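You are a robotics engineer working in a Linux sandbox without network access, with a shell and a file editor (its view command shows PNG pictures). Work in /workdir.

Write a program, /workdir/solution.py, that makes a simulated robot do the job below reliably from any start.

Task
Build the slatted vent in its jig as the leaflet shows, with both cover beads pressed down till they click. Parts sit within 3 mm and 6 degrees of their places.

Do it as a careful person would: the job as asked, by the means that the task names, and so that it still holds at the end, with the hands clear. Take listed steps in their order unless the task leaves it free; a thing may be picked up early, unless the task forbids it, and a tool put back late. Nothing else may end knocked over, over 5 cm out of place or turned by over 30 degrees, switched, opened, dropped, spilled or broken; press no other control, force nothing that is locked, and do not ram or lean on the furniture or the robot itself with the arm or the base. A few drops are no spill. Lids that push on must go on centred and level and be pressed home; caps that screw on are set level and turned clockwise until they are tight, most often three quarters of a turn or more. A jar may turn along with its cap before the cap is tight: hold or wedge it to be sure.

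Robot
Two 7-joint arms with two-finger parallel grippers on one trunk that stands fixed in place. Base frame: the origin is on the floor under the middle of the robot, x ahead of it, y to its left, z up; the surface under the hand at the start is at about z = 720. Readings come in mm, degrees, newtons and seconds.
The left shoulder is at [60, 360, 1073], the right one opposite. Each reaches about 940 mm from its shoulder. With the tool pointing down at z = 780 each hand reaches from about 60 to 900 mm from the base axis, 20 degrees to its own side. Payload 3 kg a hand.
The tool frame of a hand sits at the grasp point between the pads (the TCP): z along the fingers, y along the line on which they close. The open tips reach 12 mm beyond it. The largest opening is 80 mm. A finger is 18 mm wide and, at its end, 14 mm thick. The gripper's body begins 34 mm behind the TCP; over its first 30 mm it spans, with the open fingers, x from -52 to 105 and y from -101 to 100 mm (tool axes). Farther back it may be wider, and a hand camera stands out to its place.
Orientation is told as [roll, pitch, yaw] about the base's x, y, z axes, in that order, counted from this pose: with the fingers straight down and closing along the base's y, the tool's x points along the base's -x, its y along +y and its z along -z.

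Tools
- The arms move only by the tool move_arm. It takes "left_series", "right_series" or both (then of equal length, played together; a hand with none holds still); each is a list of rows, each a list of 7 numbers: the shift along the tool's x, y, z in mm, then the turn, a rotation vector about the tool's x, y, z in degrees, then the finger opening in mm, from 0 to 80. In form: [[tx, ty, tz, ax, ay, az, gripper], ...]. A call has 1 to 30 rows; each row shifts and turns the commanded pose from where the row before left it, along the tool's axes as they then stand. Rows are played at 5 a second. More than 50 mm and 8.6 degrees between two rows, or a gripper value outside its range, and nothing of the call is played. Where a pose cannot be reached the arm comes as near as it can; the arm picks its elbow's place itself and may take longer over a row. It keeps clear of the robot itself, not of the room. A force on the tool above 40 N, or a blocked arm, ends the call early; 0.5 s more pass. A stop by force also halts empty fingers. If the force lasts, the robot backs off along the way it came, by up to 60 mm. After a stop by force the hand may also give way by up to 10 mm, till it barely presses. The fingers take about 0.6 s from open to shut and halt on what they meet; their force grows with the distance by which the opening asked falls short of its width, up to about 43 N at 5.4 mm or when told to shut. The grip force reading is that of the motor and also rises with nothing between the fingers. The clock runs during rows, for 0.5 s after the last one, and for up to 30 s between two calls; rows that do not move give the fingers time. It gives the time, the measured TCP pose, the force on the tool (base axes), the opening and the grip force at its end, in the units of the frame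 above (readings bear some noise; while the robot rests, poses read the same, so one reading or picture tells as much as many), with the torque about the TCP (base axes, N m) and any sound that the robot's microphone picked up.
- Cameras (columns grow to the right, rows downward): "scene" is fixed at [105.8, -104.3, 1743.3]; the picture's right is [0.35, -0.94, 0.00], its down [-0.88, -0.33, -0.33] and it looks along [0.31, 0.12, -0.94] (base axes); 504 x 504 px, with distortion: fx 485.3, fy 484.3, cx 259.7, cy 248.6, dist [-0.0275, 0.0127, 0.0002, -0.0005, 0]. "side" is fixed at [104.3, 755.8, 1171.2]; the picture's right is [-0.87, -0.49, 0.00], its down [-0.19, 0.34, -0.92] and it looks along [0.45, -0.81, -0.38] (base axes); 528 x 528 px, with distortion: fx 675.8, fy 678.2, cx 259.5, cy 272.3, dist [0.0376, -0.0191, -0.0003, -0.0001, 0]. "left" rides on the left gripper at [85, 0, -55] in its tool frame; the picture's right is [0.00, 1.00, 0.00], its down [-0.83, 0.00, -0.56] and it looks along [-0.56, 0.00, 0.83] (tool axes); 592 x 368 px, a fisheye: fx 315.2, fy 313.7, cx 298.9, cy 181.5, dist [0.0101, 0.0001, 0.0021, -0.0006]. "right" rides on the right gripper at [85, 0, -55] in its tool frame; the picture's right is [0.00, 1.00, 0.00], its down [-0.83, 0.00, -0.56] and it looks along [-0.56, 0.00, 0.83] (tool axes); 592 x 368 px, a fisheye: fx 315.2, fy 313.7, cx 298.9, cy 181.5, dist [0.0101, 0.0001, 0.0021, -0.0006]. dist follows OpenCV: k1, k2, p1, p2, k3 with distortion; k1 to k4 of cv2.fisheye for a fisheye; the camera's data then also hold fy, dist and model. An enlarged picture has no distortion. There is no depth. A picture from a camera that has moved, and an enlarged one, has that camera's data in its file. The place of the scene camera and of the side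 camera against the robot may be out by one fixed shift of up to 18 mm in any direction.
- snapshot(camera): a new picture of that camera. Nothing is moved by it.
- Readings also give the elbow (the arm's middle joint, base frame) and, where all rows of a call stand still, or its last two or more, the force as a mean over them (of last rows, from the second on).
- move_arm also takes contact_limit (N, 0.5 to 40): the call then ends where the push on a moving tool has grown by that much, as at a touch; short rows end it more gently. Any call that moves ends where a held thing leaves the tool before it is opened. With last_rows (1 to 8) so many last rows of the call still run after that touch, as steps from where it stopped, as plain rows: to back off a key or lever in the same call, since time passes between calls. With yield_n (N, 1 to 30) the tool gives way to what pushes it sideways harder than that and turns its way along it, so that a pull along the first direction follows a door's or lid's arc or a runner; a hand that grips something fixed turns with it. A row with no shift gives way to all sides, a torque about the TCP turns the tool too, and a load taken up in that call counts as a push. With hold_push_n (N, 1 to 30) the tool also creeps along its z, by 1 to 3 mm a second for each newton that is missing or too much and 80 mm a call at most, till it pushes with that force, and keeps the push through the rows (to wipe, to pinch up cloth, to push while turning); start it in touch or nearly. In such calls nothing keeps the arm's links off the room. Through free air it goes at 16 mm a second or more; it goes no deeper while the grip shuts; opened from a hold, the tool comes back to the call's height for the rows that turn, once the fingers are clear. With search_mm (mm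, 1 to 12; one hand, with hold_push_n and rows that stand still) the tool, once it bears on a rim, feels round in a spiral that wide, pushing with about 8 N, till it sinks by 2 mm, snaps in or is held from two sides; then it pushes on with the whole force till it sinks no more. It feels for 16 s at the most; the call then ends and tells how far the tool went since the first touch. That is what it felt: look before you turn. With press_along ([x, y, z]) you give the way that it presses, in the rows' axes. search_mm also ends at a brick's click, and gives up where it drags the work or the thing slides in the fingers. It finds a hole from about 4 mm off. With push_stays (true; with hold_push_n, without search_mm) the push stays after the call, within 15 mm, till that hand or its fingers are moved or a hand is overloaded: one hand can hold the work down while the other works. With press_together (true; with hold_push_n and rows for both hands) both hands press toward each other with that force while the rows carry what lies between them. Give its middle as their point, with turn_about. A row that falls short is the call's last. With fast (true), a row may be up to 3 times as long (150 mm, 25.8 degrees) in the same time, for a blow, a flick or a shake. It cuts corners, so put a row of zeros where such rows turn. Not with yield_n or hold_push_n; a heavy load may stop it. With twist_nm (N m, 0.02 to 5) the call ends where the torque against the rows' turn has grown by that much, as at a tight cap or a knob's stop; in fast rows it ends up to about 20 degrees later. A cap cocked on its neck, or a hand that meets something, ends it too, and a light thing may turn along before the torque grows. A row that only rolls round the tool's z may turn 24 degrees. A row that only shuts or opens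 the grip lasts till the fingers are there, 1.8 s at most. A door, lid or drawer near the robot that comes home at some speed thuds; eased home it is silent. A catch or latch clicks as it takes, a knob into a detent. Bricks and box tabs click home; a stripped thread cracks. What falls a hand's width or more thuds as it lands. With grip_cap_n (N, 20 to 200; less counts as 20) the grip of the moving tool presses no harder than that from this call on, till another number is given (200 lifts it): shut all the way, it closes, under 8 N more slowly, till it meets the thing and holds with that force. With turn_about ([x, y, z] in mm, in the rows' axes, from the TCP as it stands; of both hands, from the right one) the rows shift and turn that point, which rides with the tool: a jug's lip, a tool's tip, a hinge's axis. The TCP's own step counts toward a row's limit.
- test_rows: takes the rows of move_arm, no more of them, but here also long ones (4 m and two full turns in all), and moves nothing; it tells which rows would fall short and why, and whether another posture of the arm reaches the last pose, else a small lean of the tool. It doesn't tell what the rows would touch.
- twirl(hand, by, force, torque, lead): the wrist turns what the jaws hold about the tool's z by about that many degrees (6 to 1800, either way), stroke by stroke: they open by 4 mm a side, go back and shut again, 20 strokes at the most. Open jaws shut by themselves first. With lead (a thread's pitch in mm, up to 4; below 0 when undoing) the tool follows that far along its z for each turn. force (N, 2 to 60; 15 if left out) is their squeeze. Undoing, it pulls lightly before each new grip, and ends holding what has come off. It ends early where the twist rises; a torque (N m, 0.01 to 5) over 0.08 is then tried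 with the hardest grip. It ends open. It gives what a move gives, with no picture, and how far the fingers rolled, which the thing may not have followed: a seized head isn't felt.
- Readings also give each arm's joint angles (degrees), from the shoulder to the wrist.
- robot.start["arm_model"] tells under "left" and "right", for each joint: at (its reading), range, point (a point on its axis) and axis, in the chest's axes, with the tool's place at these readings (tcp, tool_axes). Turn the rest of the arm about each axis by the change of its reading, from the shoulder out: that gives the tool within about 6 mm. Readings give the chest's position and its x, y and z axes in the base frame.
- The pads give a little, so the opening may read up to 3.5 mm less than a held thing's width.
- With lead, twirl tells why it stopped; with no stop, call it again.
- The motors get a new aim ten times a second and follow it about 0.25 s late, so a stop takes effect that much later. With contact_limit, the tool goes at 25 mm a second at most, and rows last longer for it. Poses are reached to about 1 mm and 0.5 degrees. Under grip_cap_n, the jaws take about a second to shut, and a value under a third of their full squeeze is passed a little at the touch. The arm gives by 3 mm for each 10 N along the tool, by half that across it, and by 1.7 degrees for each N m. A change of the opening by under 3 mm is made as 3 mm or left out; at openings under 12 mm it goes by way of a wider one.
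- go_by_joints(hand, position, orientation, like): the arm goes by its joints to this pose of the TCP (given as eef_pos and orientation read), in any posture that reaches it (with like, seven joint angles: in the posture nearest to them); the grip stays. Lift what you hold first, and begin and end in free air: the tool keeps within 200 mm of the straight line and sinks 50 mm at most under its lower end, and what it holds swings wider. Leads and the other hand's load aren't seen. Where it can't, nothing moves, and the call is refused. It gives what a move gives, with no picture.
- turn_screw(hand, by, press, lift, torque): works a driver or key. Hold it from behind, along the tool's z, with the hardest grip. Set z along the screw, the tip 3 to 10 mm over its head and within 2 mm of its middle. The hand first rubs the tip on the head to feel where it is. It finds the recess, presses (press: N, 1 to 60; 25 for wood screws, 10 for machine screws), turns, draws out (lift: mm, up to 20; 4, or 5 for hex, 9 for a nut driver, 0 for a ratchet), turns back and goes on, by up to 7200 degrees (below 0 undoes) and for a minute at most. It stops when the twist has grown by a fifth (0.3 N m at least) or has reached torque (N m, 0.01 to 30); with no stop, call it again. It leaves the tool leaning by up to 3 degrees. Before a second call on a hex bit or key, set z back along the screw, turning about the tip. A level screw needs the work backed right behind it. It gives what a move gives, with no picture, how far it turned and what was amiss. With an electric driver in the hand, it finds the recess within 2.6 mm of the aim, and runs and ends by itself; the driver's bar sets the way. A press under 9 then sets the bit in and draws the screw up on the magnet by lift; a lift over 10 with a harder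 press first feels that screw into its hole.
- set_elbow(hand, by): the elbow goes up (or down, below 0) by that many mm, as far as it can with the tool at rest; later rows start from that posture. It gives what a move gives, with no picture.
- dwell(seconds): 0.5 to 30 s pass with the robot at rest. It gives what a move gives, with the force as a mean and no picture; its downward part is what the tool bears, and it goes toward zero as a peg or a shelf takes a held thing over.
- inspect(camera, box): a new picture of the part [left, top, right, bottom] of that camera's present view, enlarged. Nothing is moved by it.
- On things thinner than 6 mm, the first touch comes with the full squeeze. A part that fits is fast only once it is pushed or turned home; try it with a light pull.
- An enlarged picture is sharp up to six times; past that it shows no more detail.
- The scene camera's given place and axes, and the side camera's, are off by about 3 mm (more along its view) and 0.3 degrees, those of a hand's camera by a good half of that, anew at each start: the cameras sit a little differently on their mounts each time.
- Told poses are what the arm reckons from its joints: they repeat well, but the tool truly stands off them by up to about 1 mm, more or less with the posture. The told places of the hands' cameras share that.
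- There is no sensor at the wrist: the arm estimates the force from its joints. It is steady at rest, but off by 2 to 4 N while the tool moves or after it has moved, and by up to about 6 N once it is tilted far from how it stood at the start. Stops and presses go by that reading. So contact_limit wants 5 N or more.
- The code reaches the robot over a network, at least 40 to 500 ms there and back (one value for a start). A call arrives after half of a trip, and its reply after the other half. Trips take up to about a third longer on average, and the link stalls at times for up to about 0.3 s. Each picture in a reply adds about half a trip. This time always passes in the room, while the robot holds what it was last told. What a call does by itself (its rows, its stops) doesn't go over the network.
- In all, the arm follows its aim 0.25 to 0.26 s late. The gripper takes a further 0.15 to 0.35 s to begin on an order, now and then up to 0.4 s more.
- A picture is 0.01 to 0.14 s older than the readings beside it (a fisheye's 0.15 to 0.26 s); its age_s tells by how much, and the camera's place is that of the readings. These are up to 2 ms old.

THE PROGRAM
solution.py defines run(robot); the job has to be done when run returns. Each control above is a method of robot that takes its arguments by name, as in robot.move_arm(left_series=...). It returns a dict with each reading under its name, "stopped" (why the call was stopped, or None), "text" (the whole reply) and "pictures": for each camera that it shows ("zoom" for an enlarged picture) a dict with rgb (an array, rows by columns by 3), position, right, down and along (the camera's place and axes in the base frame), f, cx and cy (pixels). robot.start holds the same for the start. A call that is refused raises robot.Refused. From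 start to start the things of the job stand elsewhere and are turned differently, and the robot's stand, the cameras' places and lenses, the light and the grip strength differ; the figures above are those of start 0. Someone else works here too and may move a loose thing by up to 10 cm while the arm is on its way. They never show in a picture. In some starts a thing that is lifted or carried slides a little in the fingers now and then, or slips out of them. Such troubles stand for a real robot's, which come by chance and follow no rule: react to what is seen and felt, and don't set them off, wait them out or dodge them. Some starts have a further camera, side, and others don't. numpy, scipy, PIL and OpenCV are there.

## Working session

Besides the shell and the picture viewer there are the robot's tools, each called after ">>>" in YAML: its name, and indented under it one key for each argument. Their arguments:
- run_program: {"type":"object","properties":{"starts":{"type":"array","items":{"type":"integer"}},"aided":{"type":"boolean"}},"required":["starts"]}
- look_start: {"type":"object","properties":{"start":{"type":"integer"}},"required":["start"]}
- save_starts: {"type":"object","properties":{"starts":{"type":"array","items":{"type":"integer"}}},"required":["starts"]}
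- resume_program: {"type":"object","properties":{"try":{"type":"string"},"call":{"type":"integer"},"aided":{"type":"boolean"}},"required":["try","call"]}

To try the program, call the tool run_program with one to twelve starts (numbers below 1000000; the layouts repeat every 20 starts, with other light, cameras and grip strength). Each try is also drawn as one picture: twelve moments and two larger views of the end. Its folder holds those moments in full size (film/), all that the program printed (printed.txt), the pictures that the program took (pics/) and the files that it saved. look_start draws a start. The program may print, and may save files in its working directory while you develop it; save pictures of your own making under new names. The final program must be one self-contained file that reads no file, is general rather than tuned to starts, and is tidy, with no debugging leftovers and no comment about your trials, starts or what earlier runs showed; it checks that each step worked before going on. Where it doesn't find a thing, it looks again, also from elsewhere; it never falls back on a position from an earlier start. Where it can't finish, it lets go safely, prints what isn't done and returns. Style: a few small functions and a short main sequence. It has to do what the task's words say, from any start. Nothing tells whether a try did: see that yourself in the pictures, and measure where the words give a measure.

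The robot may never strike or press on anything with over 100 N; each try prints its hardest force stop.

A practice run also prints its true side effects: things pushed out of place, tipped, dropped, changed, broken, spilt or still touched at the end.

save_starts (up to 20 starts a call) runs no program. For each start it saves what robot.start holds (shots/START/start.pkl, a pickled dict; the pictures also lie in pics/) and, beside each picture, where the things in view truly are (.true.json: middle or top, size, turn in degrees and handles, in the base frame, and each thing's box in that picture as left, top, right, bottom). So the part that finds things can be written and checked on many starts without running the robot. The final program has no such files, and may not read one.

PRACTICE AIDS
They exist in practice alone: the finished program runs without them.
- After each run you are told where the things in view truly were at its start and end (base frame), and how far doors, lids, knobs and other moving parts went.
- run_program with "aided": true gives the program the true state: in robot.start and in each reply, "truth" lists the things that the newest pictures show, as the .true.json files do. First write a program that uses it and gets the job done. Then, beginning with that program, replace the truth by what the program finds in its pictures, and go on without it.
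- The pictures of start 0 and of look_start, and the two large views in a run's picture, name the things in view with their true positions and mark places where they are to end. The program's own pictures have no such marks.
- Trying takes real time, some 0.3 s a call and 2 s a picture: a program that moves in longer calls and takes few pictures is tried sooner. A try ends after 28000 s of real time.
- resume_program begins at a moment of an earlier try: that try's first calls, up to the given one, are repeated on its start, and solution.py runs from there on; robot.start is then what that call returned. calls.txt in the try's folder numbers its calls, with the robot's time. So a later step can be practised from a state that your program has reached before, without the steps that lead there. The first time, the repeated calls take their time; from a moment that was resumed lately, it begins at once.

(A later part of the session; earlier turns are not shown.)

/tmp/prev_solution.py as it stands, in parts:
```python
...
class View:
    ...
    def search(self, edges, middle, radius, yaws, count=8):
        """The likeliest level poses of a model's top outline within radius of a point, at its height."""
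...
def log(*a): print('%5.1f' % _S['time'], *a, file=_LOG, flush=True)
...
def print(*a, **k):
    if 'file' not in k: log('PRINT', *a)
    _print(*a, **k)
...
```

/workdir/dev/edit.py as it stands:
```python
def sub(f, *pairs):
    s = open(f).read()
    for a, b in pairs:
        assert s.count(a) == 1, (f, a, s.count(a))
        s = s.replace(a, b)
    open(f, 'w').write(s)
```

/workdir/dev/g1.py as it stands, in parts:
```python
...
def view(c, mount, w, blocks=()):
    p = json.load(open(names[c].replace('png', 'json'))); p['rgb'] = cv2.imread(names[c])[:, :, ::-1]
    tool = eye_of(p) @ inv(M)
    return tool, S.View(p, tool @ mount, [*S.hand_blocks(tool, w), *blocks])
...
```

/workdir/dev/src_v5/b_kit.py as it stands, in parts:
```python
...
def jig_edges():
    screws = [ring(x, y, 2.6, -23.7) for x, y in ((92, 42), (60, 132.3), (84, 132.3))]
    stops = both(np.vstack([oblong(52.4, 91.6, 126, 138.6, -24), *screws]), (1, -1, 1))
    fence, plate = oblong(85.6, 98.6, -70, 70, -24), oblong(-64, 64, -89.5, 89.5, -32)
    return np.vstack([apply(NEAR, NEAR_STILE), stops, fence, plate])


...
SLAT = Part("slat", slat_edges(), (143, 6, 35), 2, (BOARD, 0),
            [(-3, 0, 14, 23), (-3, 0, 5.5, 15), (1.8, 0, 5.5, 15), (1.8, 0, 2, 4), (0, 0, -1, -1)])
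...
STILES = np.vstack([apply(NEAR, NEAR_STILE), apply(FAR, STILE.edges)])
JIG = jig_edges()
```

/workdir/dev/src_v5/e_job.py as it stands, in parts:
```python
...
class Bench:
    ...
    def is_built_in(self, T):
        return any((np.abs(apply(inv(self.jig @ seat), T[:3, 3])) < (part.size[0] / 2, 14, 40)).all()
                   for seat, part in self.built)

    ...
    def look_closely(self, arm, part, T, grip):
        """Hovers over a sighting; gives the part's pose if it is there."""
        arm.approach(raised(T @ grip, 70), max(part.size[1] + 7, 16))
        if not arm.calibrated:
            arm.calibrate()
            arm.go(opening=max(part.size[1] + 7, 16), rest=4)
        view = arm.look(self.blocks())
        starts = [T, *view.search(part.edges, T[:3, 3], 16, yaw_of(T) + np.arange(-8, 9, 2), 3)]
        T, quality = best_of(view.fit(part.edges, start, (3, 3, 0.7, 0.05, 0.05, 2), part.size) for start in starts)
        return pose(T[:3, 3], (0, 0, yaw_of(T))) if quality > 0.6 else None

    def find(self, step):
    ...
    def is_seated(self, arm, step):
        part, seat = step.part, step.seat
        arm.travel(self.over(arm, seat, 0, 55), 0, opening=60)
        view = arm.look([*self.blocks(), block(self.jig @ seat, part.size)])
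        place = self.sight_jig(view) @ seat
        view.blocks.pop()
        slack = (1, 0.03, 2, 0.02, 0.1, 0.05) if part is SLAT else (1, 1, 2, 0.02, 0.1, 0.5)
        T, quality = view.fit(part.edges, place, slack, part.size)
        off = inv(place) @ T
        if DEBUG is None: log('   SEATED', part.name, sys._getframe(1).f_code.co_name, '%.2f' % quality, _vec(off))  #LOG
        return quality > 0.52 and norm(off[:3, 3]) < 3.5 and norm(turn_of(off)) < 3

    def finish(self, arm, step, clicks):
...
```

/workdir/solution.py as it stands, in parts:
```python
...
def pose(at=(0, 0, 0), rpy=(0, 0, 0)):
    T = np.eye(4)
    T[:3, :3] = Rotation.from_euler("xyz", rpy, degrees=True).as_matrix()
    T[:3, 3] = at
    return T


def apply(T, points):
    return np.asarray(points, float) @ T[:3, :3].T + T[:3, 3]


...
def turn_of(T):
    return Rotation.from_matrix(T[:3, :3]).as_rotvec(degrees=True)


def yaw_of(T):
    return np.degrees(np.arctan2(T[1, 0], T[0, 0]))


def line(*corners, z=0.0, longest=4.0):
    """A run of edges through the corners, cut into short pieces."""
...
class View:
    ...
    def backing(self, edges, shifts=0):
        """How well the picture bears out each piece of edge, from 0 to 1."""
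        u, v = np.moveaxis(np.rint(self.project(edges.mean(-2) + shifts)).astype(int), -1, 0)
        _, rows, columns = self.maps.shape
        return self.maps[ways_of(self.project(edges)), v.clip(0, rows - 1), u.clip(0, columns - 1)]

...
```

```bash
cd /workdir/runs; grep -n -E "SIGHT|best look_closely" 031_start246/log.txt | sed -n '/^34[0-9]:/,$p' | cut -c1-200 | head -70; echo; cat 0{2,3}*/log.txt | grep "best look_closely" | grep "| slat" | awk '{print $4}' | sort -n | uniq -c
```

```text
344:945.4    SIGHT slat [ -14.  126.   -1.   -0.   -0. -180.] q 0.76 1 | rail est-true [-15.6  18.1  -0.2] tilt 0
345:945.4    SIGHT slat [-43. 417. -18.  -0.   0. 178.] q 0.68 1 | t-shirt est-true [-118.7 -145.7    8.9] tilt 0
346:945.4    SIGHT slat [-43. 431. -18.  -0.  -0.   0.] q 0.65 1 | t-shirt est-true [-118.7 -132.1    8.9] tilt 0
347:945.4    SIGHT slat [120. 424. -18.  -0.  -0.   0.] q 0.63 1 | t-shirt est-true [  43.7 -138.9    8.9] tilt 0
349:950.6    best look_closely 0.62 [-0.49 -3.39 -0.34 -0.    0.   -0.55] | rail est-true [-16.1  14.7  -0.5] tilt 0
379:1080.8    SIGHT slat [-15.  28. -18.   0.   0.  -0.] q 0.77 1 | slat est-true [-14.5 -16.7 -18.1] tilt 40
380:1080.8    SIGHT slat [-94.   5. -18.   0.   0.  90.] q 0.64 1 | stile est-true [-18.9   4.7 -21.1] tilt 0
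381:1080.8    SIGHT slat [ -6.  82.  -1.   0.  -0. 180.] q 0.63 1 | slat est-true [-6.4  7.7 -1.1] tilt 40
383:1092.0    best look_closely 0.50 [-14.03   3.69  -0.79  -0.     0.    -0.4 ] | slat est-true [ -0.5 -20.4 -18.9] tilt 40
385:1103.3    best look_closely 0.47 [ 6.01 -7.94  0.11 -0.    0.   -0.49] | stile est-true [-26.9  -1.3 -20.9] tilt 0
387:1109.8    best look_closely 0.72 [-7.47 10.99 -0.33  0.    0.    0.02] | rail est-true [-13.8 -14.2  -0.4] tilt 0
417:1243.5    SIGHT slat [-6. 86. -1.  0. -0. -0.] q 0.68 1 | slat est-true [-6.5 11.6 -1. ] tilt 40
418:1243.5    SIGHT slat [ -7. 178. -18.  -0.  -0.  -0.] q 0.73 1 | rail est-true [ -7.7  71.  -17. ] tilt 0
419:1243.5    SIGHT slat [ 88. 159. -18.   0.  -0. 173.] q 0.66 1 | slat est-true [-2.7 10.1 -9. ] tilt 61
421:1248.7    best look_closely 0.56 [-7.5  -0.07 -1.18 -0.    0.02 -1.09] | slat est-true [-14.   11.6  -2.2] tilt 40
423:1252.9    best look_closely 0.36 [-5.19  1.99 -0.01  0.    0.01  2.8 ] | rail est-true [-12.9  73.  -17. ] tilt 0
425:1257.4    best look_closely 0.43 [ 0.65  2.77 -0.33  0.    0.01 -0.16] | slat est-true [-1.7 12.7 -9.3] tilt 61
427:1266.2    SIGHT slat [ -4. 177. -18.  -0.   0.  -0.] q 0.74 1 | rail est-true [ -4.6  69.5 -17. ] tilt 0
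428:1266.2    SIGHT slat [  20. -124.  -18.    0.   -0.   -1.] q 0.70 1 | rail est-true [ 19.9 -16.  -17. ] tilt 0
429:1266.2    SIGHT slat [-22. 126. -18.  -0.  -0.  -1.] q 0.69 1 | rail est-true [-22.8  18.2 -17. ] tilt 0
430:1266.2    SIGHT slat [-14.  23. -18.   0.  -0.  -0.] q 0.68 1 | slat est-true [-13.2 -21.7 -18. ] tilt 40
432:1275.2    best look_closely 0.39 [ 1.46 -0.5  -0.31 -0.    0.   -0.29] | rail est-true [ -3.2  69.  -17.3] tilt 0
434:1283.4    best look_closely 0.54 [-0.15  2.76 -0.14 -0.   -0.01  0.27] | rail est-true [ 19.7 -13.2 -17.1] tilt 0
436:1290.0    best look_closely 0.43 [15.87  5.74 -0.32 -0.   -0.    0.09] | rail est-true [-38.7  12.6 -17.3] tilt 0
438:1294.6    best look_closely 0.51 [-5.98 -1.21 -0.1   0.   -0.   -0.26] | slat est-true [ -7.2 -20.5 -18.1] tilt 40
440:1304.0    SIGHT slat [-19. 129.  -1.   0.   0.   0.] q 0.62 1 | rail est-true [-19.8  21.4  -0. ] tilt 0
441:1304.0    SIGHT slat [-31. 338. -18.   0.  -0.  81.] q 0.60 1 | slat est-true [-121.8  189.5   -9. ] tilt 61
443:1314.9    best look_closely 0.46 [-3.08  7.42 -1.03  0.    0.02  2.12] | rail est-true [-16.7  13.9  -1.1] tilt 0
445:1327.2    best look_closely 0.40 [-11.74  -8.56  -0.58   0.     0.     5.91] | slat est-true [-128.5  202.4   -9.6] tilt 61
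447:1336.2    SIGHT slat [102. 176. -18.   0.  -0.   0.] q 0.64 1 | slat est-true [11.2 27.7 -9. ] tilt 61
448:1336.2    SIGHT slat [ 92. 167.  -1.   0.   0.   0.] q 0.61 1 | slat est-true [ 1.9 18.2  8. ] tilt 61
450:1347.3    best look_closely 0.33 [-5.69  5.45 -0.65 -0.01  0.01 -1.61] | slat est-true [ 5.5 33.1 -9.6] tilt 61
452:1351.4    best look_closely 0.50 [-17.23  -4.19  -0.7   -0.    -0.03  -7.13] | slat est-true [-15.3  14.    7.3] tilt 61
455:1364.7    SIGHT slat [ -14. -124.  -18.   -0.    0.    0.] q 0.79 1 | rail est-true [-13.7 -15.8 -17. ] tilt 0
456:1364.7    SIGHT slat [ -31. -128.   -1.   -0.    0.    0.] q 0.66 1 | rail est-true [-30.7 -20.   -0. ] tilt 0
457:1364.7    SIGHT slat [ -20. -135.   -1.   -0.    0.    5.] q 0.63 1 | rail est-true [-19.9 -26.6  -0. ] tilt 0
458:1364.7    SIGHT slat [  29. -280.  -18.   -0.   -0.    0.] q 0.63 1 | bead est-true [-11.7 -21.7 -15. ] tilt 0
459:1364.7    SIGHT slat [  59. -273.  -18.   -0.    0.    0.] q 0.60 1 | bead est-true [ 18.6 -14.7 -15. ] tilt 0
461:1370.8    best look_closely 0.59 [ 1.23  2.44 -0.48  0.    0.    0.29] | rail est-true [-12.5 -13.4 -17.5] tilt 0
463:1380.4    best look_closely 0.52 [-11.81  -5.98  -0.49  -0.     0.01  -0.42] | rail est-true [-18.9 -14.   -0.5] tilt 0
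465:1384.1    best look_closely 0.57 [-3.68 -5.77 -1.07 -0.    0.02 -6.3 ] | rail est-true [-16.8 -20.5  -1.1] tilt 0
467:1393.5    best look_closely 0.65 [-0.2  -3.55  0.58  0.   -0.   -0.08] | bead est-true [-11.9  21.7 -14.4] tilt 0
482:1435.2    SIGHT slat [ -14. -320.  -18.   -0.   -0.    0.] q 0.74 1 | bead est-true [-55.  -14.4 -15.1] tilt 0
483:1435.2    SIGHT slat [ -32. -320.  -18.   -0.    0.    0.] q 0.63 1 | bead est-true [-72.6 -14.5 -15.1] tilt 0
484:1435.2    SIGHT slat [  77. -320.  -18.   -0.    0.    0.] q 0.63 1 | bead est-true [ 36.  -14.3 -15.1] tilt 0
485:1435.2    SIGHT slat [ -15. -127.   -1.    0.   -0.  180.] q 0.60 1 | rail est-true [-14.3 -18.7  -0.1] tilt 0
487:1440.7    best look_closely 0.51 [-17.33  -2.31   0.98   0.    -0.    -0.52] | bead est-true [-72.3 -16.8 -14.1] tilt 0
489:1444.7    best look_closely 0.46 [-1.95 -1.51  0.12  0.   -0.    0.1 ] | bead est-true [-74.5 -16.  -15. ] tilt 0
491:1449.7    best look_closely 0.43 [-8.03 -1.71 -0.08  0.   -0.01  0.13] | bead est-true [ 28.  -16.1 -15.2] tilt 0
493:1454.1    best look_closely 0.58 [-16.56   4.43  -0.22   0.    -0.01   0.16] | rail est-true [-30.8 -14.2  -0.3] tilt 0
496:1463.1    SIGHT slat [  44. -270.   -1.   -0.    0.    0.] q 0.82 1 | bead est-true [  3.8 -12.    1.9] tilt 0
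497:1463.1    SIGHT slat [ 203. -136.   -1.    0.   -0.   90.] q 0.60 1 | stile est-true [ 127.6 -135.9   -4.1] tilt 0
498:1463.1    SIGHT slat [  61. -273.  -18.   -0.    0.    0.] q 0.60 1 | bead est-true [ 20.2 -15.2 -15.1] tilt 0
500:1467.7    best look_closely 0.65 [-16.7  -10.89   0.46   0.    -0.01  -0.18] | bead est-true [-12.8 -22.9   2.4] tilt 0
516:1516.2    SIGHT slat [  29. -284.  -18.   -0.   -0.   -0.] q 0.62 1 | bead est-true [-11.6  21.7 -15. ] tilt 0
517:1516.2    SIGHT slat [  79. -319.  -18.   -0.    0.    0.] q 0.63 1 | bead est-true [ 38.7 -14.2 -15. ] tilt 0
519:1521.8    best look_closely 0.63 [ 0.38 -0.35 -0.28 -0.   -0.    0.05] | bead est-true [-11.2  21.3 -15.3] tilt 0
534:1564.1    SIGHT slat [ -32. -320.  -18.   -0.    0.    0.] q 0.79 1 | bead est-true [-71.7 -14.5 -15.2] tilt 0
535:1564.1    SIGHT slat [  26. -283.  -18.    0.   -0.    0.] q 0.60 1 | bead est-true [-13.6  22.  -15.2] tilt 0
536:1564.1    SIGHT slat [ -14. -125.  -18.    0.    0.    0.] q 0.69 1 | rail est-true [-13.5 -16.8 -17.2] tilt 0
537:1564.1    SIGHT slat [  76. -320.  -18.   -0.    0.   -0.] q 0.64 1 | bead est-true [ 36.9 -14.4 -15.2] tilt 0
539:1569.5    best look_closely 0.50 [-1.69 -1.48 -0.12  0.   -0.    0.  ] | bead est-true [-73.4 -15.9 -15.3] tilt 0
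541:1573.9    best look_closely 0.60 [ 3.38 -0.6   0.69  0.   -0.   -0.15] | bead est-true [-10.2  21.4 -14.5] tilt 0
556:1616.6    SIGHT slat [  30. -283.   -1.    0.   -0.    0.] q 0.76 1 | bead est-true [-10.   21.5   2.1] tilt 0
557:1616.6    SIGHT slat [ -15. -125.  -18.   -0.   -0.  180.] q 0.70 1 | rail est-true [-14.1 -17.2 -16.9] tilt 0
558:1616.6    SIGHT slat [ -15. -320.  -18.   -0.    0.    0.] q 0.68 1 | bead est-true [-54.9 -14.8 -14.9] tilt 0
559:1616.6    SIGHT slat [  74. -320.  -18.    0.    0.    0.] q 0.65 1 | bead est-true [ 34.5 -14.7 -14.9] tilt 0
560:1616.6    SIGHT slat [ -32. -320.  -18.   -0.   -0.    0.] q 0.61 1 | bead est-true [-71.5 -14.9 -14.9] tilt 0
562:1622.1    best look_closely 0.58 [-1.82  5.29 -1.22  0.    0.02 -0.18] | bead est-true [-11.8 -20.2   0.9] tilt 0
564:1626.6    best look_closely 0.54 [ 0.95  4.28  0.31 -0.   -0.01 -0.14] | rail est-true [-13.2 -12.9 -16.6] tilt 0

      1 0.29
      1 0.31
      2 0.33
      2 0.34
      1 0.37
      1 0.40
      1 0.43
      2 0.50
      1 0.51
      1 0.56
      1 0.67
      1 0.75
      1 0.76
      1 0.79
      2 0.81
      2 0.82
      1 0.83
      2 0.84
      4 0.85
      4 0.86
      8 0.87
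     15 0.88
     10 0.89
     14 0.90
     24 0.91
     53 0.92
     97 0.93
     28 0.94
```

```bash
cd /workdir/runs; python - <<'EOF'
import glob, re, numpy as np, collections
T = collections.defaultdict(list); F = []
for f in sorted(glob.glob('0*/log.txt')):
    if int(f[:3]) < 15: continue
    for l in open(f):
        m = re.search(r'best look_closely (\S+) .*\| (\S+) est-true \[(.*?)\] tilt (\S+)', l)
        if not m: continue
        q = float(m[1]); e = np.array(m[3].split(), float)
        if np.linalg.norm(e) < 4.5: T[m[2]].append((q, f[:-8], m[4]))
        elif q > 0.58: F.append((q, f[:-8], m[2], e, m[4]))
for k, v in T.items(): print(k, len(v), sorted(v)[:7])
for x in sorted(F, key=lambda x: -x[0]): print(x)
EOF
```

```text
stile 72 [(0.8, '022_start205', '0'), (0.82, '026_start117', '0'), (0.83, '026_start100', '0'), (0.84, '023_start211', '0'), (0.84, '023_start218', '0'), (0.85, '018_start118', '0'), (0.85, '018_start118', '0')]
rail 137 [(0.78, '026_start116', '0'), (0.79, '018_start116', '0'), (0.8, '023_start218', '0'), (0.81, '028_start200', '0'), (0.81, '031_start251', '0'), (0.82, '022_start206', '0'), (0.83, '018_start118', '0')]
slat 321 [(0.75, '031_start246', '0'), (0.76, '028_start221', '9'), (0.79, '026_start100', '0'), (0.81, '018_start122', '0'), (0.81, '022_start203', '0'), (0.81, '028_start237', '0'), (0.82, '026_start116', '0')]
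bead 95 [(0.76, '022_start205', '0'), (0.76, '028_start215', '180'), (0.76, '028_start215', '180'), (0.76, '028_start215', '180'), (0.77, '026_start117', '0'), (0.77, '028_start215', '180'), (0.77, '028_start215', '180')]
(0.72, '031_start246', 'rail', array([-13.8, -14.2,  -0.4]), '0')
(0.69, '018_start124', 'bead', array([ -4.8,  22.3, -14.8]), '0')
(0.68, '031_start246', 'bead', array([ -4.9,  22.7, -14.7]), '0')
(0.67, '018_start124', 'bead', array([-14.6,  21.8, -15. ]), '0')
(0.67, '028_start224', 'slat', array([-14. ,   3.5,  -1. ]), '40')
(0.65, '018_start124', 'bead', array([ -7.2,  22.6, -14.4]), '0')
(0.65, '031_start246', 'bead', array([-11.9,  21.7, -14.4]), '0')
(0.65, '031_start246', 'bead', array([-12.8, -22.9,   2.4]), '0')
(0.64, '018_start124', 'bead', array([ -4.7,  22.7, -14.7]), '0')
(0.63, '018_start124', 'bead', array([-10.5,  22.8, -13.8]), '0')
(0.63, '031_start246', 'bead', array([-11.2,  21.3, -15.3]), '0')
(0.62, '031_start246', 'rail', array([-16.1,  14.7,  -0.5]), '0')
(0.62, '031_start254', 'rail', array([-13.7,  12.1,  -0.9]), '0')
(0.61, '018_start130', 'slat', array([ -0.8,  -1.9, -11. ]), '0')
(0.61, '031_start246', 'bead', array([-10.9,  21.6, -15. ]), '0')
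(0.6, '031_start246', 'bead', array([-10.2,  21.4, -14.5]), '0')
(0.59, '018_start124', 'rail', array([-12.5,  11.7,   0.1]), '0')
(0.59, '018_start124', 'rail', array([-33.3, -22.2,   1.3]), '0')
(0.59, '031_start246', 'rail', array([-12.5, -13.4, -17.5]), '0')
```

```bash
cd /workdir/dev/src; PYTHONPATH=.. python - <<'EOF'
from edit import sub
sub('b_kit.py',
 ("JIG = jig_edges()\n", "SLAT_FLANK = [line((-55, y), (55, y), z=z) for y, z in ((-3, 0), (3, 0), (3, -35))]    # long edges seen once it is in\nJIG = jig_edges()\n"))
sub('e_job.py',
 ("        return quality > 0.52 and norm(off[:3, 3]) < 3.5 and norm(turn_of(off)) < 3\n",
  "        whole = part is not SLAT or all(view.backing(apply(T, edge)).mean() > 0.55 for edge in SLAT_FLANK)\n"
  "        return whole and quality > 0.52 and norm(off[:3, 3]) < 3.5 and norm(turn_of(off)) < 3\n"),
 ("        return pose(T[:3, 3], (0, 0, yaw_of(T))) if quality > 0.6 else None\n",
  "        return pose(T[:3, 3], (0, 0, yaw_of(T))) if quality > 0.67 and not self.is_built_in(T) else None\n"))
EOF
cd ..; ./build.sh final; awk 'length > 120' ../solution.py; grep -n -E "DEBUG|log\(|_truth|pickle|open\(" ../solution.py; cp ../solution.py final_v5.py; cat z_drop2.py | head -70; cat sl.sh
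```

```text
917 /workdir/solution.py
208:        self.tones = cv2.GaussianBlur(np.log(picture["rgb"].astype(np.float32) + 25), (0, 0), 0.8)

# ---- induced drops
import random
_rng = random.Random(); _plan = {}
_go2 = Arm.go
def _dropping_go(self, *goals, **k):
    b = _S['bench']; f = sys._getframe(1); who = f.f_code.co_name
    mode = _plan.get(len(b.built) - 1)
    if mode and b.taken and b.taken[0] is self and goals and ((who == 'pick' and mode != 'carry') or (who == 'travel' and mode == 'carry')):
        del _plan[len(b.built) - 1]
        rows = [r for p, q in zip((self.tool, *goals), goals) for r in rows_between(p, q, k.get('step', 40))] + [[0] * 6] * 3
        n = _rng.randrange(1, len(rows) - 2); w = self.width + 10
        if mode == 'topple':
            s = _rng.choice((-1, 1)); rows = rows[:3] + [[0, 0, 0, 7 * s, 0, 0]] * 4 + [[0] * 6] * 3; n = 7
        rows = [[*map(float, r), 0.0 if i < n else w] for i, r in enumerate(rows[:n + 3])]
        self.read(self.robot.move_arm(**{self.hand + '_series': rows[:30]})); self.opening = 0; _go2(self, rest=4)
        raise Trouble(f'DROP {len(b.built) - 1} {mode} {n}')
    return _go2(self, *goals, **k)
Arm.go = _dropping_go
_run0 = _run
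def _run(robot):
    _rng.seed(int(robot.start['left_eef_pos'][0] * 10) + SEED)
    for i in {_rng.choice([0, 1, 2]), *_rng.sample(range(11), COUNT)}: _plan[i] = _rng.choice(['lift', 'carry', 'carry', 'topple'])
    log('PLAN', _plan); _run0(robot)
#!/bin/bash
grep -h 'STRAY\|PRINT\|FOUND\|feel_down\|hand_over\|put_down\|REACH\|REFUSED\|force on' $1/log.txt | sed -e 's/\.0,/,/g; s/\.0\]/]/g; s/  */ /g; s/PRINT/#/; s/guarded //; s/, /,/g' | grep -v 'FOUND \[\]' | cut -c1-${2:-200}
```

>>> run_program:
  starts: [400,401,402,403,404,405,406,407,408,409,410,411]

```text
start 400: the program ran to its end; ended at 561 s after 393 calls; force stops 0; side effects: none; picture: runs/032_start400/film.png
truly, at the start (base frame, mm): far vent stile middle [622.0, 176.0, 759.0], turned -86.0 degrees; dovetailed rail middle [411.0, -359.0, 738.0], turned -58.0 degrees; dovetailed rail middle [367.0, -167.0, 755.0], turned 82.0 degrees; vent slat middle [345.0, 275.0, 754.0], turned 0.0 degrees; vent slat middle [387.0, 275.0, 754.0], turned 0.0 degrees; vent slat middle [429.0, 275.0, 754.0], turned 0.0 degrees; vent slat middle [471.0, 275.0, 754.0], turned 0.0 degrees; vent slat middle [513.0, 275.0, 754.0], turned 0.0 degrees; vent slat middle [555.0, 275.0, 754.0], turned 0.0 degrees; walnut cover bead middle [440.0, -218.0, 753.0], turned 0.0 degrees; walnut cover bead middle [440.0, -265.0, 753.0], turned 0.0 degrees; vent leaflet middle [788.0, 43.0, 853.0], turned -93.0 degrees; vent kit board middle [460.0, 40.0, 734.0], turned -90.0 degrees; folded orange t-shirt middle [470.0, 611.0, 749.0], turned -89.0 degrees; folded orange t-shirt middle [476.0, 603.0, 729.0], turned -91.0 degrees; near vent stile middle [325.0, 40.0, 759.0], turned -90.0 degrees
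truly, at the end (base frame, mm): far vent stile middle [476.0, 40.0, 759.0], turned -90.0 degrees; dovetailed rail middle [401.0, 148.0, 755.0], turned -90.0 degrees; dovetailed rail middle [400.0, -68.0, 755.0], turned -90.0 degrees; vent slat middle [400.0, 55.0, 756.0], turned -90.0 degrees; vent slat middle [401.0, 25.0, 756.0], turned 90.0 degrees; vent slat middle [400.0, -35.0, 756.0], turned 90.0 degrees; vent slat middle [400.0, -5.0, 756.0], turned 90.0 degrees; vent slat middle [401.0, 85.0, 756.0], turned 90.0 degrees; vent slat middle [401.0, 115.0, 756.0], turned 90.0 degrees; walnut cover bead middle [325.0, 40.0, 778.0], turned 90.0 degrees; walnut cover bead middle [476.0, 40.0, 778.0], turned 90.0 degrees; folded orange t-shirt middle [470.0, 611.0, 749.0], turned -89.0 degrees; folded orange t-shirt middle [476.0, 603.0, 729.0], turned -91.0 degrees; orange t-shirt middle [775.0, 619.0, 763.0], its own corners (two of the hem, then the upper outer ends) [[684.0, 595.0, 723.0], [780.0, 630.0, 722.0], [687.0, 509.0, 729.0], [707.0, 676.0, 721.0]], the middle of its top edge [878.0, 587.0, 722.0], 12% lying open
right arm stopped: stopped in row 5 (right hand): the held thing left the tool; the commanded pose is now the measured one
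The vent is built.

start 401: the program ran to its end; ended at 503 s after 321 calls; force stops 1, the hardest at 40 N; side effects: none; picture: runs/032_start401/film.png
truly, at the start (base frame, mm): far vent stile middle [610.0, -10.0, 759.0], turned -90.0 degrees; dovetailed rail middle [453.0, -233.0, 755.0], turned -91.0 degrees; dovetailed rail middle [490.0, -411.0, 738.0], turned 89.0 degrees; vent slat middle [395.0, 225.0, 754.0], turned 0.0 degrees; vent slat middle [437.0, 225.0, 754.0], turned 0.0 degrees; vent slat middle [479.0, 225.0, 754.0], turned 0.0 degrees; vent slat middle [521.0, 225.0, 754.0], turned 0.0 degrees; vent slat middle [563.0, 225.0, 754.0], turned 0.0 degrees; vent slat middle [605.0, 225.0, 754.0], turned 0.0 degrees; walnut cover bead middle [490.0, -268.0, 753.0], turned 0.0 degrees; walnut cover bead middle [490.0, -315.0, 753.0], turned 0.0 degrees; vent kit board middle [510.0, -10.0, 734.0], turned -90.0 degrees; near vent stile middle [375.0, -10.0, 759.0], turned -90.0 degrees; vent leaflet middle [827.0, 57.0, 853.0], turned -92.0 degrees
truly, at the end (base frame, mm): far vent stile middle [526.0, -9.0, 759.0], turned -90.0 degrees; dovetailed rail middle [451.0, -118.0, 755.0], turned -90.0 degrees; dovetailed rail middle [451.0, 99.0, 755.0], turned 90.0 degrees; vent slat middle [451.0, 5.0, 756.0], turned 90.0 degrees; vent slat middle [451.0, 35.0, 756.0], turned 90.0 degrees; vent slat middle [451.0, 65.0, 756.0], turned 90.0 degrees; vent slat middle [451.0, -85.0, 756.0], turned 90.0 degrees; vent slat middle [450.0, -25.0, 756.0], turned 90.0 degrees; vent slat middle [450.0, -55.0, 756.0], turned 90.0 degrees; walnut cover bead middle [375.0, -10.0, 778.0], turned 91.0 degrees; walnut cover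 bead middle [526.0, -9.0, 778.0], turned 90.0 degrees; folded orange t-shirt middle [520.0, 561.0, 749.0], turned -89.0 degrees; folded orange t-shirt middle [526.0, 553.0, 729.0], turned -91.0 degrees
The vent is built.

start 402: the program ran to its end; ended at 522 s after 340 calls; force stops 0; side effects: none; picture: runs/032_start402/film.png
truly, at the start (base frame, mm): far vent stile middle [665.0, 157.0, 759.0], turned 91.0 degrees; dovetailed rail middle [427.0, -100.0, 755.0], turned -90.0 degrees; dovetailed rail middle [593.0, -100.0, 755.0], turned -90.0 degrees; vent slat middle [395.0, 325.0, 754.0], turned 0.0 degrees; vent slat middle [437.0, 325.0, 754.0], turned 0.0 degrees; vent slat middle [479.0, 325.0, 754.0], turned 0.0 degrees; vent slat middle [521.0, 325.0, 754.0], turned 0.0 degrees; vent slat middle [563.0, 325.0, 754.0], turned 0.0 degrees; vent slat middle [605.0, 325.0, 754.0], turned 0.0 degrees; walnut cover bead middle [490.0, -168.0, 753.0], turned 0.0 degrees; walnut cover bead middle [490.0, -215.0, 753.0], turned 0.0 degrees; near vent stile middle [375.0, 90.0, 759.0], turned -90.0 degrees; vent kit board middle [510.0, 90.0, 734.0], turned -90.0 degrees; folded orange t-shirt middle [520.0, 661.0, 749.0], turned -89.0 degrees; folded orange t-shirt middle [526.0, 653.0, 729.0], turned -91.0 degrees; vent leaflet middle [819.0, 135.0, 853.0], turned -93.0 degrees
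truly, at the end (base frame, mm): far vent stile middle [526.0, 91.0, 759.0], turned -90.0 degrees; dovetailed rail middle [450.0, -17.0, 755.0], turned -90.0 degrees; dovetailed rail middle [451.0, 199.0, 755.0], turned -90.0 degrees; vent slat middle [450.0, 165.0, 756.0], turned 90.0 degrees; vent slat middle [450.0, 135.0, 756.0], turned 90.0 degrees; vent slat middle [450.0, 105.0, 756.0], turned 90.0 degrees; vent slat middle [450.0, 15.0, 756.0], turned 90.0 degrees; vent slat middle [450.0, 75.0, 756.0], turned 90.0 degrees; vent slat middle [450.0, 45.0, 756.0], turned 90.0 degrees; walnut cover bead middle [375.0, 91.0, 778.0], turned 90.0 degrees; walnut cover bead middle [526.0, 91.0, 778.0], turned 90.0 degrees; folded orange t-shirt middle [520.0, 661.0, 749.0], turned -89.0 degrees; folded orange t-shirt middle [526.0, 653.0, 729.0], turned -91.0 degrees
truly, parts that move: first castor wheel turns from 0 (shut) to 360 (open) degrees: 0 at the start, 0 to 0 on the way, 0 at the end
The vent is built.

start 403: the program ran to its end; ended at 555 s after 321 calls; force stops 0; side effects: none; picture: runs/032_start403/film.png
truly, at the start (base frame, mm): far vent stile middle [710.0, -10.0, 759.0], turned -90.0 degrees; dovetailed rail middle [527.0, -200.0, 755.0], turned -90.0 degrees; dovetailed rail middle [693.0, -200.0, 755.0], turned -90.0 degrees; vent slat middle [495.0, 225.0, 754.0], turned 0.0 degrees; vent slat middle [537.0, 225.0, 754.0], turned 0.0 degrees; vent slat middle [579.0, 225.0, 754.0], turned 0.0 degrees; vent slat middle [621.0, 225.0, 754.0], turned 0.0 degrees; vent slat middle [663.0, 225.0, 754.0], turned 0.0 degrees; vent slat middle [705.0, 225.0, 754.0], turned 0.0 degrees; walnut cover bead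 middle [590.0, -268.0, 753.0], turned 0.0 degrees; walnut cover bead middle [590.0, -315.0, 753.0], turned 0.0 degrees; near vent stile middle [475.0, -10.0, 759.0], turned -90.0 degrees; vent kit board middle [610.0, -10.0, 734.0], turned -90.0 degrees
truly, at the end (base frame, mm): far vent stile middle [626.0, -10.0, 759.0], turned -90.0 degrees; dovetailed rail middle [551.0, -118.0, 755.0], turned -90.0 degrees; dovetailed rail middle [550.0, 98.0, 755.0], turned -90.0 degrees; vent slat middle [549.0, 35.0, 756.0], turned 90.0 degrees; vent slat middle [549.0, 5.0, 756.0], turned 90.0 degrees; vent slat middle [551.0, -55.0, 756.0], turned 90.0 degrees; vent slat middle [550.0, -85.0, 756.0], turned 90.0 degrees; vent slat middle [550.0, 65.0, 756.0], turned 90.0 degrees; vent slat middle [550.0, -25.0, 756.0], turned 90.0 degrees; walnut cover bead middle [475.0, -10.0, 778.0], turned 90.0 degrees; walnut cover bead middle [626.0, -10.0, 778.0], turned 90.0 degrees; folded orange t-shirt middle [620.0, 561.0, 749.0], turned -89.0 degrees; folded orange t-shirt middle [626.0, 553.0, 729.0], turned -91.0 degrees
The vent is built.

start 404: the program ran to its end; ended at 540 s after 375 calls; force stops 0; side effects: none; picture: runs/032_start404/film.png
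truly, at the start (base frame, mm): far vent stile middle [610.0, 40.0, 759.0], turned -90.0 degrees; dovetailed rail middle [427.0, -150.0, 755.0], turned -90.0 degrees; dovetailed rail middle [593.0, -150.0, 755.0], turned -90.0 degrees; vent slat middle [395.0, 275.0, 754.0], turned 0.0 degrees; vent slat middle [437.0, 275.0, 754.0], turned 0.0 degrees; vent slat middle [479.0, 275.0, 754.0], turned 0.0 degrees; vent slat middle [521.0, 275.0, 754.0], turned 0.0 degrees; vent slat middle [563.0, 275.0, 754.0], turned 0.0 degrees; vent slat middle [605.0, 275.0, 754.0], turned 0.0 degrees; walnut cover bead middle [490.0, -218.0, 753.0], turned 0.0 degrees; walnut cover bead middle [490.0, -265.0, 753.0], turned 0.0 degrees; folded orange t-shirt middle [520.0, 611.0, 749.0], turned -89.0 degrees; near vent stile middle [375.0, 40.0, 759.0], turned -90.0 degrees; vent kit board middle [510.0, 40.0, 734.0], turned -90.0 degrees; folded orange t-shirt middle [526.0, 603.0, 729.0], turned -91.0 degrees; vent leaflet middle [824.0, 45.0, 853.0], turned -94.0 degrees
truly, at the end (base frame, mm): far vent stile middle [526.0, 39.0, 759.0], turned -90.0 degrees; dovetailed rail middle [451.0, -68.0, 755.0], turned -90.0 degrees; dovetailed rail middle [451.0, 148.0, 755.0], turned -90.0 degrees; vent slat middle [450.0, 84.0, 756.0], turned 90.0 degrees; vent slat middle [450.0, 54.0, 756.0], turned 90.0 degrees; vent slat middle [449.0, 114.0, 756.0], turned 90.0 degrees; vent slat middle [450.0, -36.0, 756.0], turned 90.0 degrees; vent slat middle [449.0, 24.0, 756.0], turned 90.0 degrees; vent slat middle [451.0, -6.0, 756.0], turned 90.0 degrees; walnut cover bead middle [375.0, 39.0, 778.0], turned 90.0 degrees; walnut cover bead middle [526.0, 39.0, 778.0], turned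 90.0 degrees; folded orange t-shirt middle [520.0, 611.0, 749.0], turned -89.0 degrees; folded orange t-shirt middle [526.0, 603.0, 729.0], turned -91.0 degrees
right arm stopped: stopped in row 9 (right hand): the held thing left the tool; the commanded pose is now the measured one
The vent is built.

start 405: the program ran to its end; ended at 458 s after 315 calls; force stops 0; side effects: none; picture: runs/032_start405/film.png
truly, at the start (base frame, mm): far vent stile middle [710.0, -10.0, 759.0], turned -90.0 degrees; dovetailed rail middle [497.0, -217.0, 755.0], turned 95.0 degrees; dovetailed rail middle [693.0, -200.0, 755.0], turned -90.0 degrees; vent slat middle [495.0, 225.0, 754.0], turned 0.0 degrees; vent slat middle [537.0, 225.0, 754.0], turned 0.0 degrees; vent slat middle [579.0, 225.0, 754.0], turned 0.0 degrees; vent slat middle [621.0, 225.0, 754.0], turned 0.0 degrees; vent slat middle [663.0, 225.0, 754.0], turned 0.0 degrees; vent slat middle [705.0, 225.0, 754.0], turned 0.0 degrees; walnut cover bead middle [590.0, -268.0, 753.0], turned 0.0 degrees; walnut cover bead middle [590.0, -315.0, 753.0], turned 0.0 degrees; near vent stile middle [475.0, -10.0, 759.0], turned -90.0 degrees; vent kit board middle [610.0, -10.0, 734.0], turned -90.0 degrees; folded orange t-shirt middle [620.0, 561.0, 749.0], turned -89.0 degrees
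truly, at the end (base frame, mm): far vent stile middle [626.0, -10.0, 759.0], turned -90.0 degrees; dovetailed rail middle [550.0, -118.0, 755.0], turned 90.0 degrees; dovetailed rail middle [550.0, 98.0, 755.0], turned -90.0 degrees; vent slat middle [550.0, 5.0, 756.0], turned 90.0 degrees; vent slat middle [550.0, -25.0, 756.0], turned 90.0 degrees; vent slat middle [550.0, -85.0, 756.0], turned 90.0 degrees; vent slat middle [551.0, -55.0, 756.0], turned 90.0 degrees; vent slat middle [550.0, 35.0, 756.0], turned 90.0 degrees; vent slat middle [550.0, 65.0, 756.0], turned 90.0 degrees; walnut cover bead middle [475.0, -10.0, 778.0], turned 90.0 degrees; walnut cover bead middle [626.0, -10.0, 778.0], turned 90.0 degrees; folded orange t-shirt middle [620.0, 561.0, 749.0], turned -89.0 degrees; folded orange t-shirt middle [626.0, 553.0, 729.0], turned -91.0 degrees
The vent is built.

start 406: the program ran to its end; ended at 467 s after 324 calls; force stops 0; side effects: none; picture: runs/032_start406/film.png
truly, at the start (base frame, mm): far vent stile middle [560.0, -10.0, 759.0], turned -90.0 degrees; dovetailed rail middle [336.0, -197.0, 755.0], turned -111.0 degrees; dovetailed rail middle [543.0, -200.0, 755.0], turned -90.0 degrees; vent slat middle [345.0, 225.0, 754.0], turned 0.0 degrees; vent slat middle [387.0, 225.0, 754.0], turned 0.0 degrees; vent slat middle [429.0, 225.0, 754.0], turned 0.0 degrees; vent slat middle [471.0, 225.0, 754.0], turned 0.0 degrees; vent slat middle [513.0, 225.0, 754.0], turned 0.0 degrees; vent slat middle [555.0, 225.0, 754.0], turned 0.0 degrees; walnut cover bead middle [440.0, -268.0, 753.0], turned 0.0 degrees; walnut cover bead middle [440.0, -315.0, 753.0], turned 0.0 degrees; vent kit board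 middle [460.0, -10.0, 734.0], turned -90.0 degrees; folded orange t-shirt middle [470.0, 561.0, 749.0], turned -89.0 degrees; vent leaflet middle [783.0, 79.0, 853.0], turned -94.0 degrees; near vent stile middle [325.0, -10.0, 759.0], turned -90.0 degrees; folded orange t-shirt middle [476.0, 553.0, 729.0], turned -91.0 degrees
truly, at the end (base frame, mm): far vent stile middle [476.0, -10.0, 759.0], turned -90.0 degrees; dovetailed rail middle [401.0, -118.0, 755.0], turned -90.0 degrees; dovetailed rail middle [401.0, 98.0, 755.0], turned -90.0 degrees; vent slat middle [401.0, 4.0, 756.0], turned -90.0 degrees; vent slat middle [401.0, 64.0, 756.0], turned 90.0 degrees; vent slat middle [401.0, 34.0, 756.0], turned 90.0 degrees; vent slat middle [400.0, -86.0, 756.0], turned 90.0 degrees; vent slat middle [399.0, -56.0, 756.0], turned 90.0 degrees; vent slat middle [400.0, -26.0, 756.0], turned 90.0 degrees; walnut cover bead middle [325.0, -10.0, 778.0], turned 90.0 degrees; walnut cover bead middle [476.0, -10.0, 778.0], turned 90.0 degrees; folded orange t-shirt middle [470.0, 561.0, 749.0], turned -89.0 degrees; folded orange t-shirt middle [476.0, 553.0, 729.0], turned -91.0 degrees; orange t-shirt middle [775.0, 569.0, 763.0], its own corners (two of the hem, then the upper outer ends) [[684.0, 545.0, 723.0], [780.0, 580.0, 722.0], [687.0, 459.0, 729.0], [707.0, 626.0, 721.0]], the middle of its top edge [878.0, 537.0, 722.0], 12% lying open
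The vent is built.

start 407: the program ran to its end; ended at 439 s after 322 calls; force stops 0; side effects: none; picture: runs/032_start407/film.png
truly, at the start (base frame, mm): far vent stile middle [660.0, 40.0, 759.0], turned -90.0 degrees; dovetailed rail middle [477.0, -150.0, 755.0], turned -90.0 degrees; dovetailed rail middle [643.0, -150.0, 755.0], turned -90.0 degrees; vent slat middle [445.0, 275.0, 754.0], turned 0.0 degrees; vent slat middle [487.0, 275.0, 754.0], turned 0.0 degrees; vent slat middle [529.0, 275.0, 754.0], turned 0.0 degrees; vent slat middle [571.0, 275.0, 754.0], turned 0.0 degrees; vent slat middle [613.0, 275.0, 754.0], turned 0.0 degrees; vent slat middle [655.0, 275.0, 754.0], turned 0.0 degrees; walnut cover bead middle [540.0, -218.0, 753.0], turned 0.0 degrees; walnut cover bead middle [540.0, -265.0, 753.0], turned 0.0 degrees; vent kit board middle [560.0, 40.0, 734.0], turned -90.0 degrees; folded orange t-shirt middle [570.0, 611.0, 749.0], turned -89.0 degrees; near vent stile middle [425.0, 40.0, 759.0], turned -90.0 degrees; folded orange t-shirt middle [576.0, 603.0, 729.0], turned -91.0 degrees; vent leaflet middle [869.0, 39.0, 853.0], turned -98.0 degrees
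truly, at the end (base frame, mm): far vent stile middle [576.0, 41.0, 759.0], turned -90.0 degrees; dovetailed rail middle [500.0, -67.0, 755.0], turned -90.0 degrees; dovetailed rail middle [500.0, 149.0, 755.0], turned -90.0 degrees; vent slat middle [499.0, 55.0, 756.0], turned 90.0 degrees; vent slat middle [499.0, 85.0, 756.0], turned 90.0 degrees; vent slat middle [501.0, 115.0, 756.0], turned 90.0 degrees; vent slat middle [499.0, -35.0, 756.0], turned 90.0 degrees; vent slat middle [501.0, -5.0, 756.0], turned 90.0 degrees; vent slat middle [500.0, 25.0, 756.0], turned 90.0 degrees; walnut cover bead middle [425.0, 40.0, 778.0], turned 90.0 degrees; walnut cover bead middle [576.0, 41.0, 778.0], turned 90.0 degrees; folded orange t-shirt middle [570.0, 611.0, 749.0], turned -89.0 degrees; folded orange t-shirt middle [576.0, 603.0, 729.0], turned -91.0 degrees
The vent is built.

start 408: the program ran to its end; ended at 605 s after 408 calls; force stops 0; side effects: none; picture: runs/032_start408/film.png
truly, at the start (base frame, mm): far vent stile middle [710.0, 90.0, 759.0], turned -90.0 degrees; dovetailed rail middle [532.0, -290.0, 738.0], turned 64.0 degrees; dovetailed rail middle [511.0, -94.0, 755.0], turned 107.0 degrees; vent slat middle [495.0, 325.0, 754.0], turned 0.0 degrees; vent slat middle [537.0, 325.0, 754.0], turned 0.0 degrees; vent slat middle [579.0, 325.0, 754.0], turned 0.0 degrees; vent slat middle [621.0, 325.0, 754.0], turned 0.0 degrees; vent slat middle [663.0, 325.0, 754.0], turned 0.0 degrees; vent slat middle [705.0, 325.0, 754.0], turned 0.0 degrees; walnut cover bead middle [590.0, -168.0, 753.0], turned 0.0 degrees; walnut cover bead middle [590.0, -215.0, 753.0], turned 0.0 degrees; near vent stile middle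 [475.0, 90.0, 759.0], turned -90.0 degrees; vent kit board middle [610.0, 90.0, 734.0], turned -90.0 degrees; folded orange t-shirt middle [620.0, 661.0, 749.0], turned -89.0 degrees; folded orange t-shirt middle [626.0, 653.0, 729.0], turned -91.0 degrees
truly, at the end (base frame, mm): far vent stile middle [626.0, 90.0, 759.0], turned -90.0 degrees; dovetailed rail middle [550.0, 198.0, 755.0], turned 90.0 degrees; dovetailed rail middle [551.0, -18.0, 755.0], turned 90.0 degrees; vent slat middle [550.0, 105.0, 756.0], turned 90.0 degrees; vent slat middle [550.0, 135.0, 756.0], turned 90.0 degrees; vent slat middle [551.0, 15.0, 756.0], turned 90.0 degrees; vent slat middle [549.0, 165.0, 756.0], turned 90.0 degrees; vent slat middle [551.0, 45.0, 756.0], turned 90.0 degrees; vent slat middle [551.0, 75.0, 756.0], turned 90.0 degrees; walnut cover bead middle [475.0, 90.0, 778.0], turned 90.0 degrees; walnut cover bead middle [626.0, 90.0, 778.0], turned 90.0 degrees; folded orange t-shirt middle [620.0, 661.0, 749.0], turned -89.0 degrees; folded orange t-shirt middle [626.0, 653.0, 729.0], turned -91.0 degrees
left arm stopped: stopped in row 4 (left hand): the held thing left the tool; the commanded pose is now the measured one
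right arm stopped: stopped in row 5 (right hand): the held thing left the tool; the commanded pose is now the measured one
The vent is built.

start 409: the program ran to its end; ended at 445 s after 327 calls; force stops 0; side effects: none; picture: runs/032_start409/film.png
truly, at the start (base frame, mm): far vent stile middle [660.0, 90.0, 759.0], turned -90.0 degrees; dovetailed rail middle [550.0, -305.0, 738.0], turned -38.0 degrees; dovetailed rail middle [587.0, -119.0, 755.0], turned -91.0 degrees; vent slat middle [445.0, 325.0, 754.0], turned 0.0 degrees; vent slat middle [487.0, 325.0, 754.0], turned 0.0 degrees; vent slat middle [529.0, 325.0, 754.0], turned 0.0 degrees; vent slat middle [571.0, 325.0, 754.0], turned 0.0 degrees; vent slat middle [613.0, 325.0, 754.0], turned 0.0 degrees; vent slat middle [655.0, 325.0, 754.0], turned 0.0 degrees; walnut cover bead middle [540.0, -168.0, 753.0], turned 0.0 degrees; walnut cover bead middle [540.0, -215.0, 753.0], turned 0.0 degrees; near vent stile middle [425.0, 90.0, 759.0], turned -90.0 degrees; vent kit board middle [560.0, 90.0, 734.0], turned -90.0 degrees
truly, at the end (base frame, mm): far vent stile middle [576.0, 90.0, 759.0], turned -90.0 degrees; dovetailed rail middle [500.0, 198.0, 755.0], turned -90.0 degrees; dovetailed rail middle [500.0, -18.0, 755.0], turned -90.0 degrees; vent slat middle [500.0, 75.0, 756.0], turned 90.0 degrees; vent slat middle [500.0, 105.0, 756.0], turned 90.0 degrees; vent slat middle [500.0, 45.0, 756.0], turned 90.0 degrees; vent slat middle [500.0, 165.0, 756.0], turned 90.0 degrees; vent slat middle [499.0, 15.0, 756.0], turned 90.0 degrees; vent slat middle [499.0, 135.0, 756.0], turned 90.0 degrees; walnut cover bead middle [425.0, 90.0, 778.0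], turned 90.0 degrees; walnut cover bead middle [576.0, 90.0, 778.0], turned 90.0 degrees; folded orange t-shirt middle [570.0, 661.0, 749.0], turned -89.0 degrees; folded orange t-shirt middle [576.0, 653.0, 729.0], turned -91.0 degrees
The vent is built.

start 410: the program ran to its end; ended at 586 s after 405 calls; force stops 0; side effects: none; picture: runs/032_start410/film.png
truly, at the start (base frame, mm): far vent stile middle [710.0, 90.0, 759.0], turned -90.0 degrees; dovetailed rail middle [527.0, -100.0, 755.0], turned -90.0 degrees; dovetailed rail middle [663.0, -279.0, 738.0], turned -95.0 degrees; vent slat middle [495.0, 325.0, 754.0], turned 0.0 degrees; vent slat middle [537.0, 325.0, 754.0], turned 0.0 degrees; vent slat middle [579.0, 325.0, 754.0], turned 0.0 degrees; vent slat middle [621.0, 325.0, 754.0], turned 0.0 degrees; vent slat middle [663.0, 325.0, 754.0], turned 0.0 degrees; vent slat middle [705.0, 325.0, 754.0], turned 0.0 degrees; walnut cover bead middle [590.0, -168.0, 753.0], turned 0.0 degrees; walnut cover bead middle [590.0, -215.0, 753.0], turned 0.0 degrees; folded orange t-shirt middle [620.0, 661.0, 749.0], turned -89.0 degrees; folded orange t-shirt middle [626.0, 653.0, 729.0], turned -91.0 degrees; near vent stile middle [475.0, 90.0, 759.0], turned -90.0 degrees; vent kit board middle [610.0, 90.0, 734.0], turned -90.0 degrees
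truly, at the end (base frame, mm): far vent stile middle [625.0, 91.0, 759.0], turned -90.0 degrees; dovetailed rail middle [550.0, -17.0, 755.0], turned -90.0 degrees; dovetailed rail middle [549.0, 199.0, 755.0], turned -90.0 degrees; vent slat middle [550.0, 135.0, 756.0], turned 90.0 degrees; vent slat middle [549.0, 105.0, 756.0], turned 90.0 degrees; vent slat middle [549.0, 45.0, 756.0], turned 90.0 degrees; vent slat middle [549.0, 165.0, 756.0], turned 90.0 degrees; vent slat middle [550.0, 15.0, 756.0], turned 90.0 degrees; vent slat middle [549.0, 75.0, 756.0], turned 90.0 degrees; walnut cover bead middle [474.0, 90.0, 778.0], turned 90.0 degrees; walnut cover bead middle [625.0, 91.0, 778.0], turned 90.0 degrees; folded orange t-shirt middle [620.0, 661.0, 749.0], turned -89.0 degrees; folded orange t-shirt middle [626.0, 653.0, 729.0], turned -91.0 degrees
left arm stopped: stopped in row 4 (left hand): the held thing left the tool; the commanded pose is now the measured one
left arm stopped: stopped in row 5 (left hand): the held thing left the tool; the commanded pose is now the measured one
The vent is built.

start 411: the program ran to its end; ended at 803 s after 487 calls; force stops 0; side effects: none; picture: runs/032_start411/film.png
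truly, at the start (base frame, mm): far vent stile middle [660.0, 140.0, 759.0], turned -90.0 degrees; dovetailed rail middle [478.0, -27.0, 755.0], turned 98.0 degrees; dovetailed rail middle [483.0, -224.0, 738.0], turned -105.0 degrees; vent slat middle [445.0, 375.0, 754.0], turned 0.0 degrees; vent slat middle [487.0, 375.0, 754.0], turned 0.0 degrees; vent slat middle [529.0, 375.0, 754.0], turned 0.0 degrees; vent slat middle [571.0, 375.0, 754.0], turned 0.0 degrees; vent slat middle [613.0, 375.0, 754.0], turned 0.0 degrees; vent slat middle [655.0, 375.0, 754.0], turned 0.0 degrees; walnut cover bead middle [540.0, -118.0, 753.0], turned 0.0 degrees; walnut cover bead middle [540.0, -165.0, 753.0], turned 0.0 degrees; near vent stile middle [425.0, 140.0, 759.0], turned -90.0 degrees; vent kit board middle [560.0, 140.0, 734.0], turned -90.0 degrees
truly, at the end (base frame, mm): far vent stile middle [576.0, 140.0, 759.0], turned -90.0 degrees; dovetailed rail middle [501.0, 33.0, 755.0], turned -90.0 degrees; dovetailed rail middle [501.0, 248.0, 755.0], turned -90.0 degrees; vent slat middle [500.0, 125.0, 756.0], turned 90.0 degrees; vent slat middle [500.0, 215.0, 756.0], turned 90.0 degrees; vent slat middle [500.0, 65.0, 756.0], turned 90.0 degrees; vent slat middle [500.0, 95.0, 756.0], turned 90.0 degrees; vent slat middle [500.0, 155.0, 756.0], turned 90.0 degrees; vent slat middle [500.0, 185.0, 756.0], turned 90.0 degrees; walnut cover bead middle [425.0, 141.0, 778.0], turned 90.0 degrees; walnut cover bead middle [576.0, 140.0, 778.0], turned 90.0 degrees; folded orange t-shirt middle [570.0, 711.0, 749.0], turned -89.0 degrees; folded orange t-shirt middle [576.0, 703.0, 729.0], turned -91.0 degrees
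left arm stopped: stopped in row 8 (left hand): the held thing left the tool; the commanded pose is now the measured one
left arm stopped: stopped in row 1 (left hand): the held thing left the tool; the commanded pose is now the measured one
left arm stopped: stopped in row 7 (left hand): the held thing left the tool; the commanded pose is now the measured one
left arm stopped: stopped in row 5 (left hand): the held thing left the tool; the commanded pose is now the measured one
The vent is built.
```

```bash
cd /workdir/runs; head -5 032_start401/calls.txt; grep -n -i -E "stop|limit" 032_start401/calls.txt | cut -c1-260 | head -30
```

```text
1 0.9 s move_arm
2 2.8 s go_by_joints
3 3.7 s move_arm
4 5.5 s go_by_joints
5 7.2 s move_arm
```

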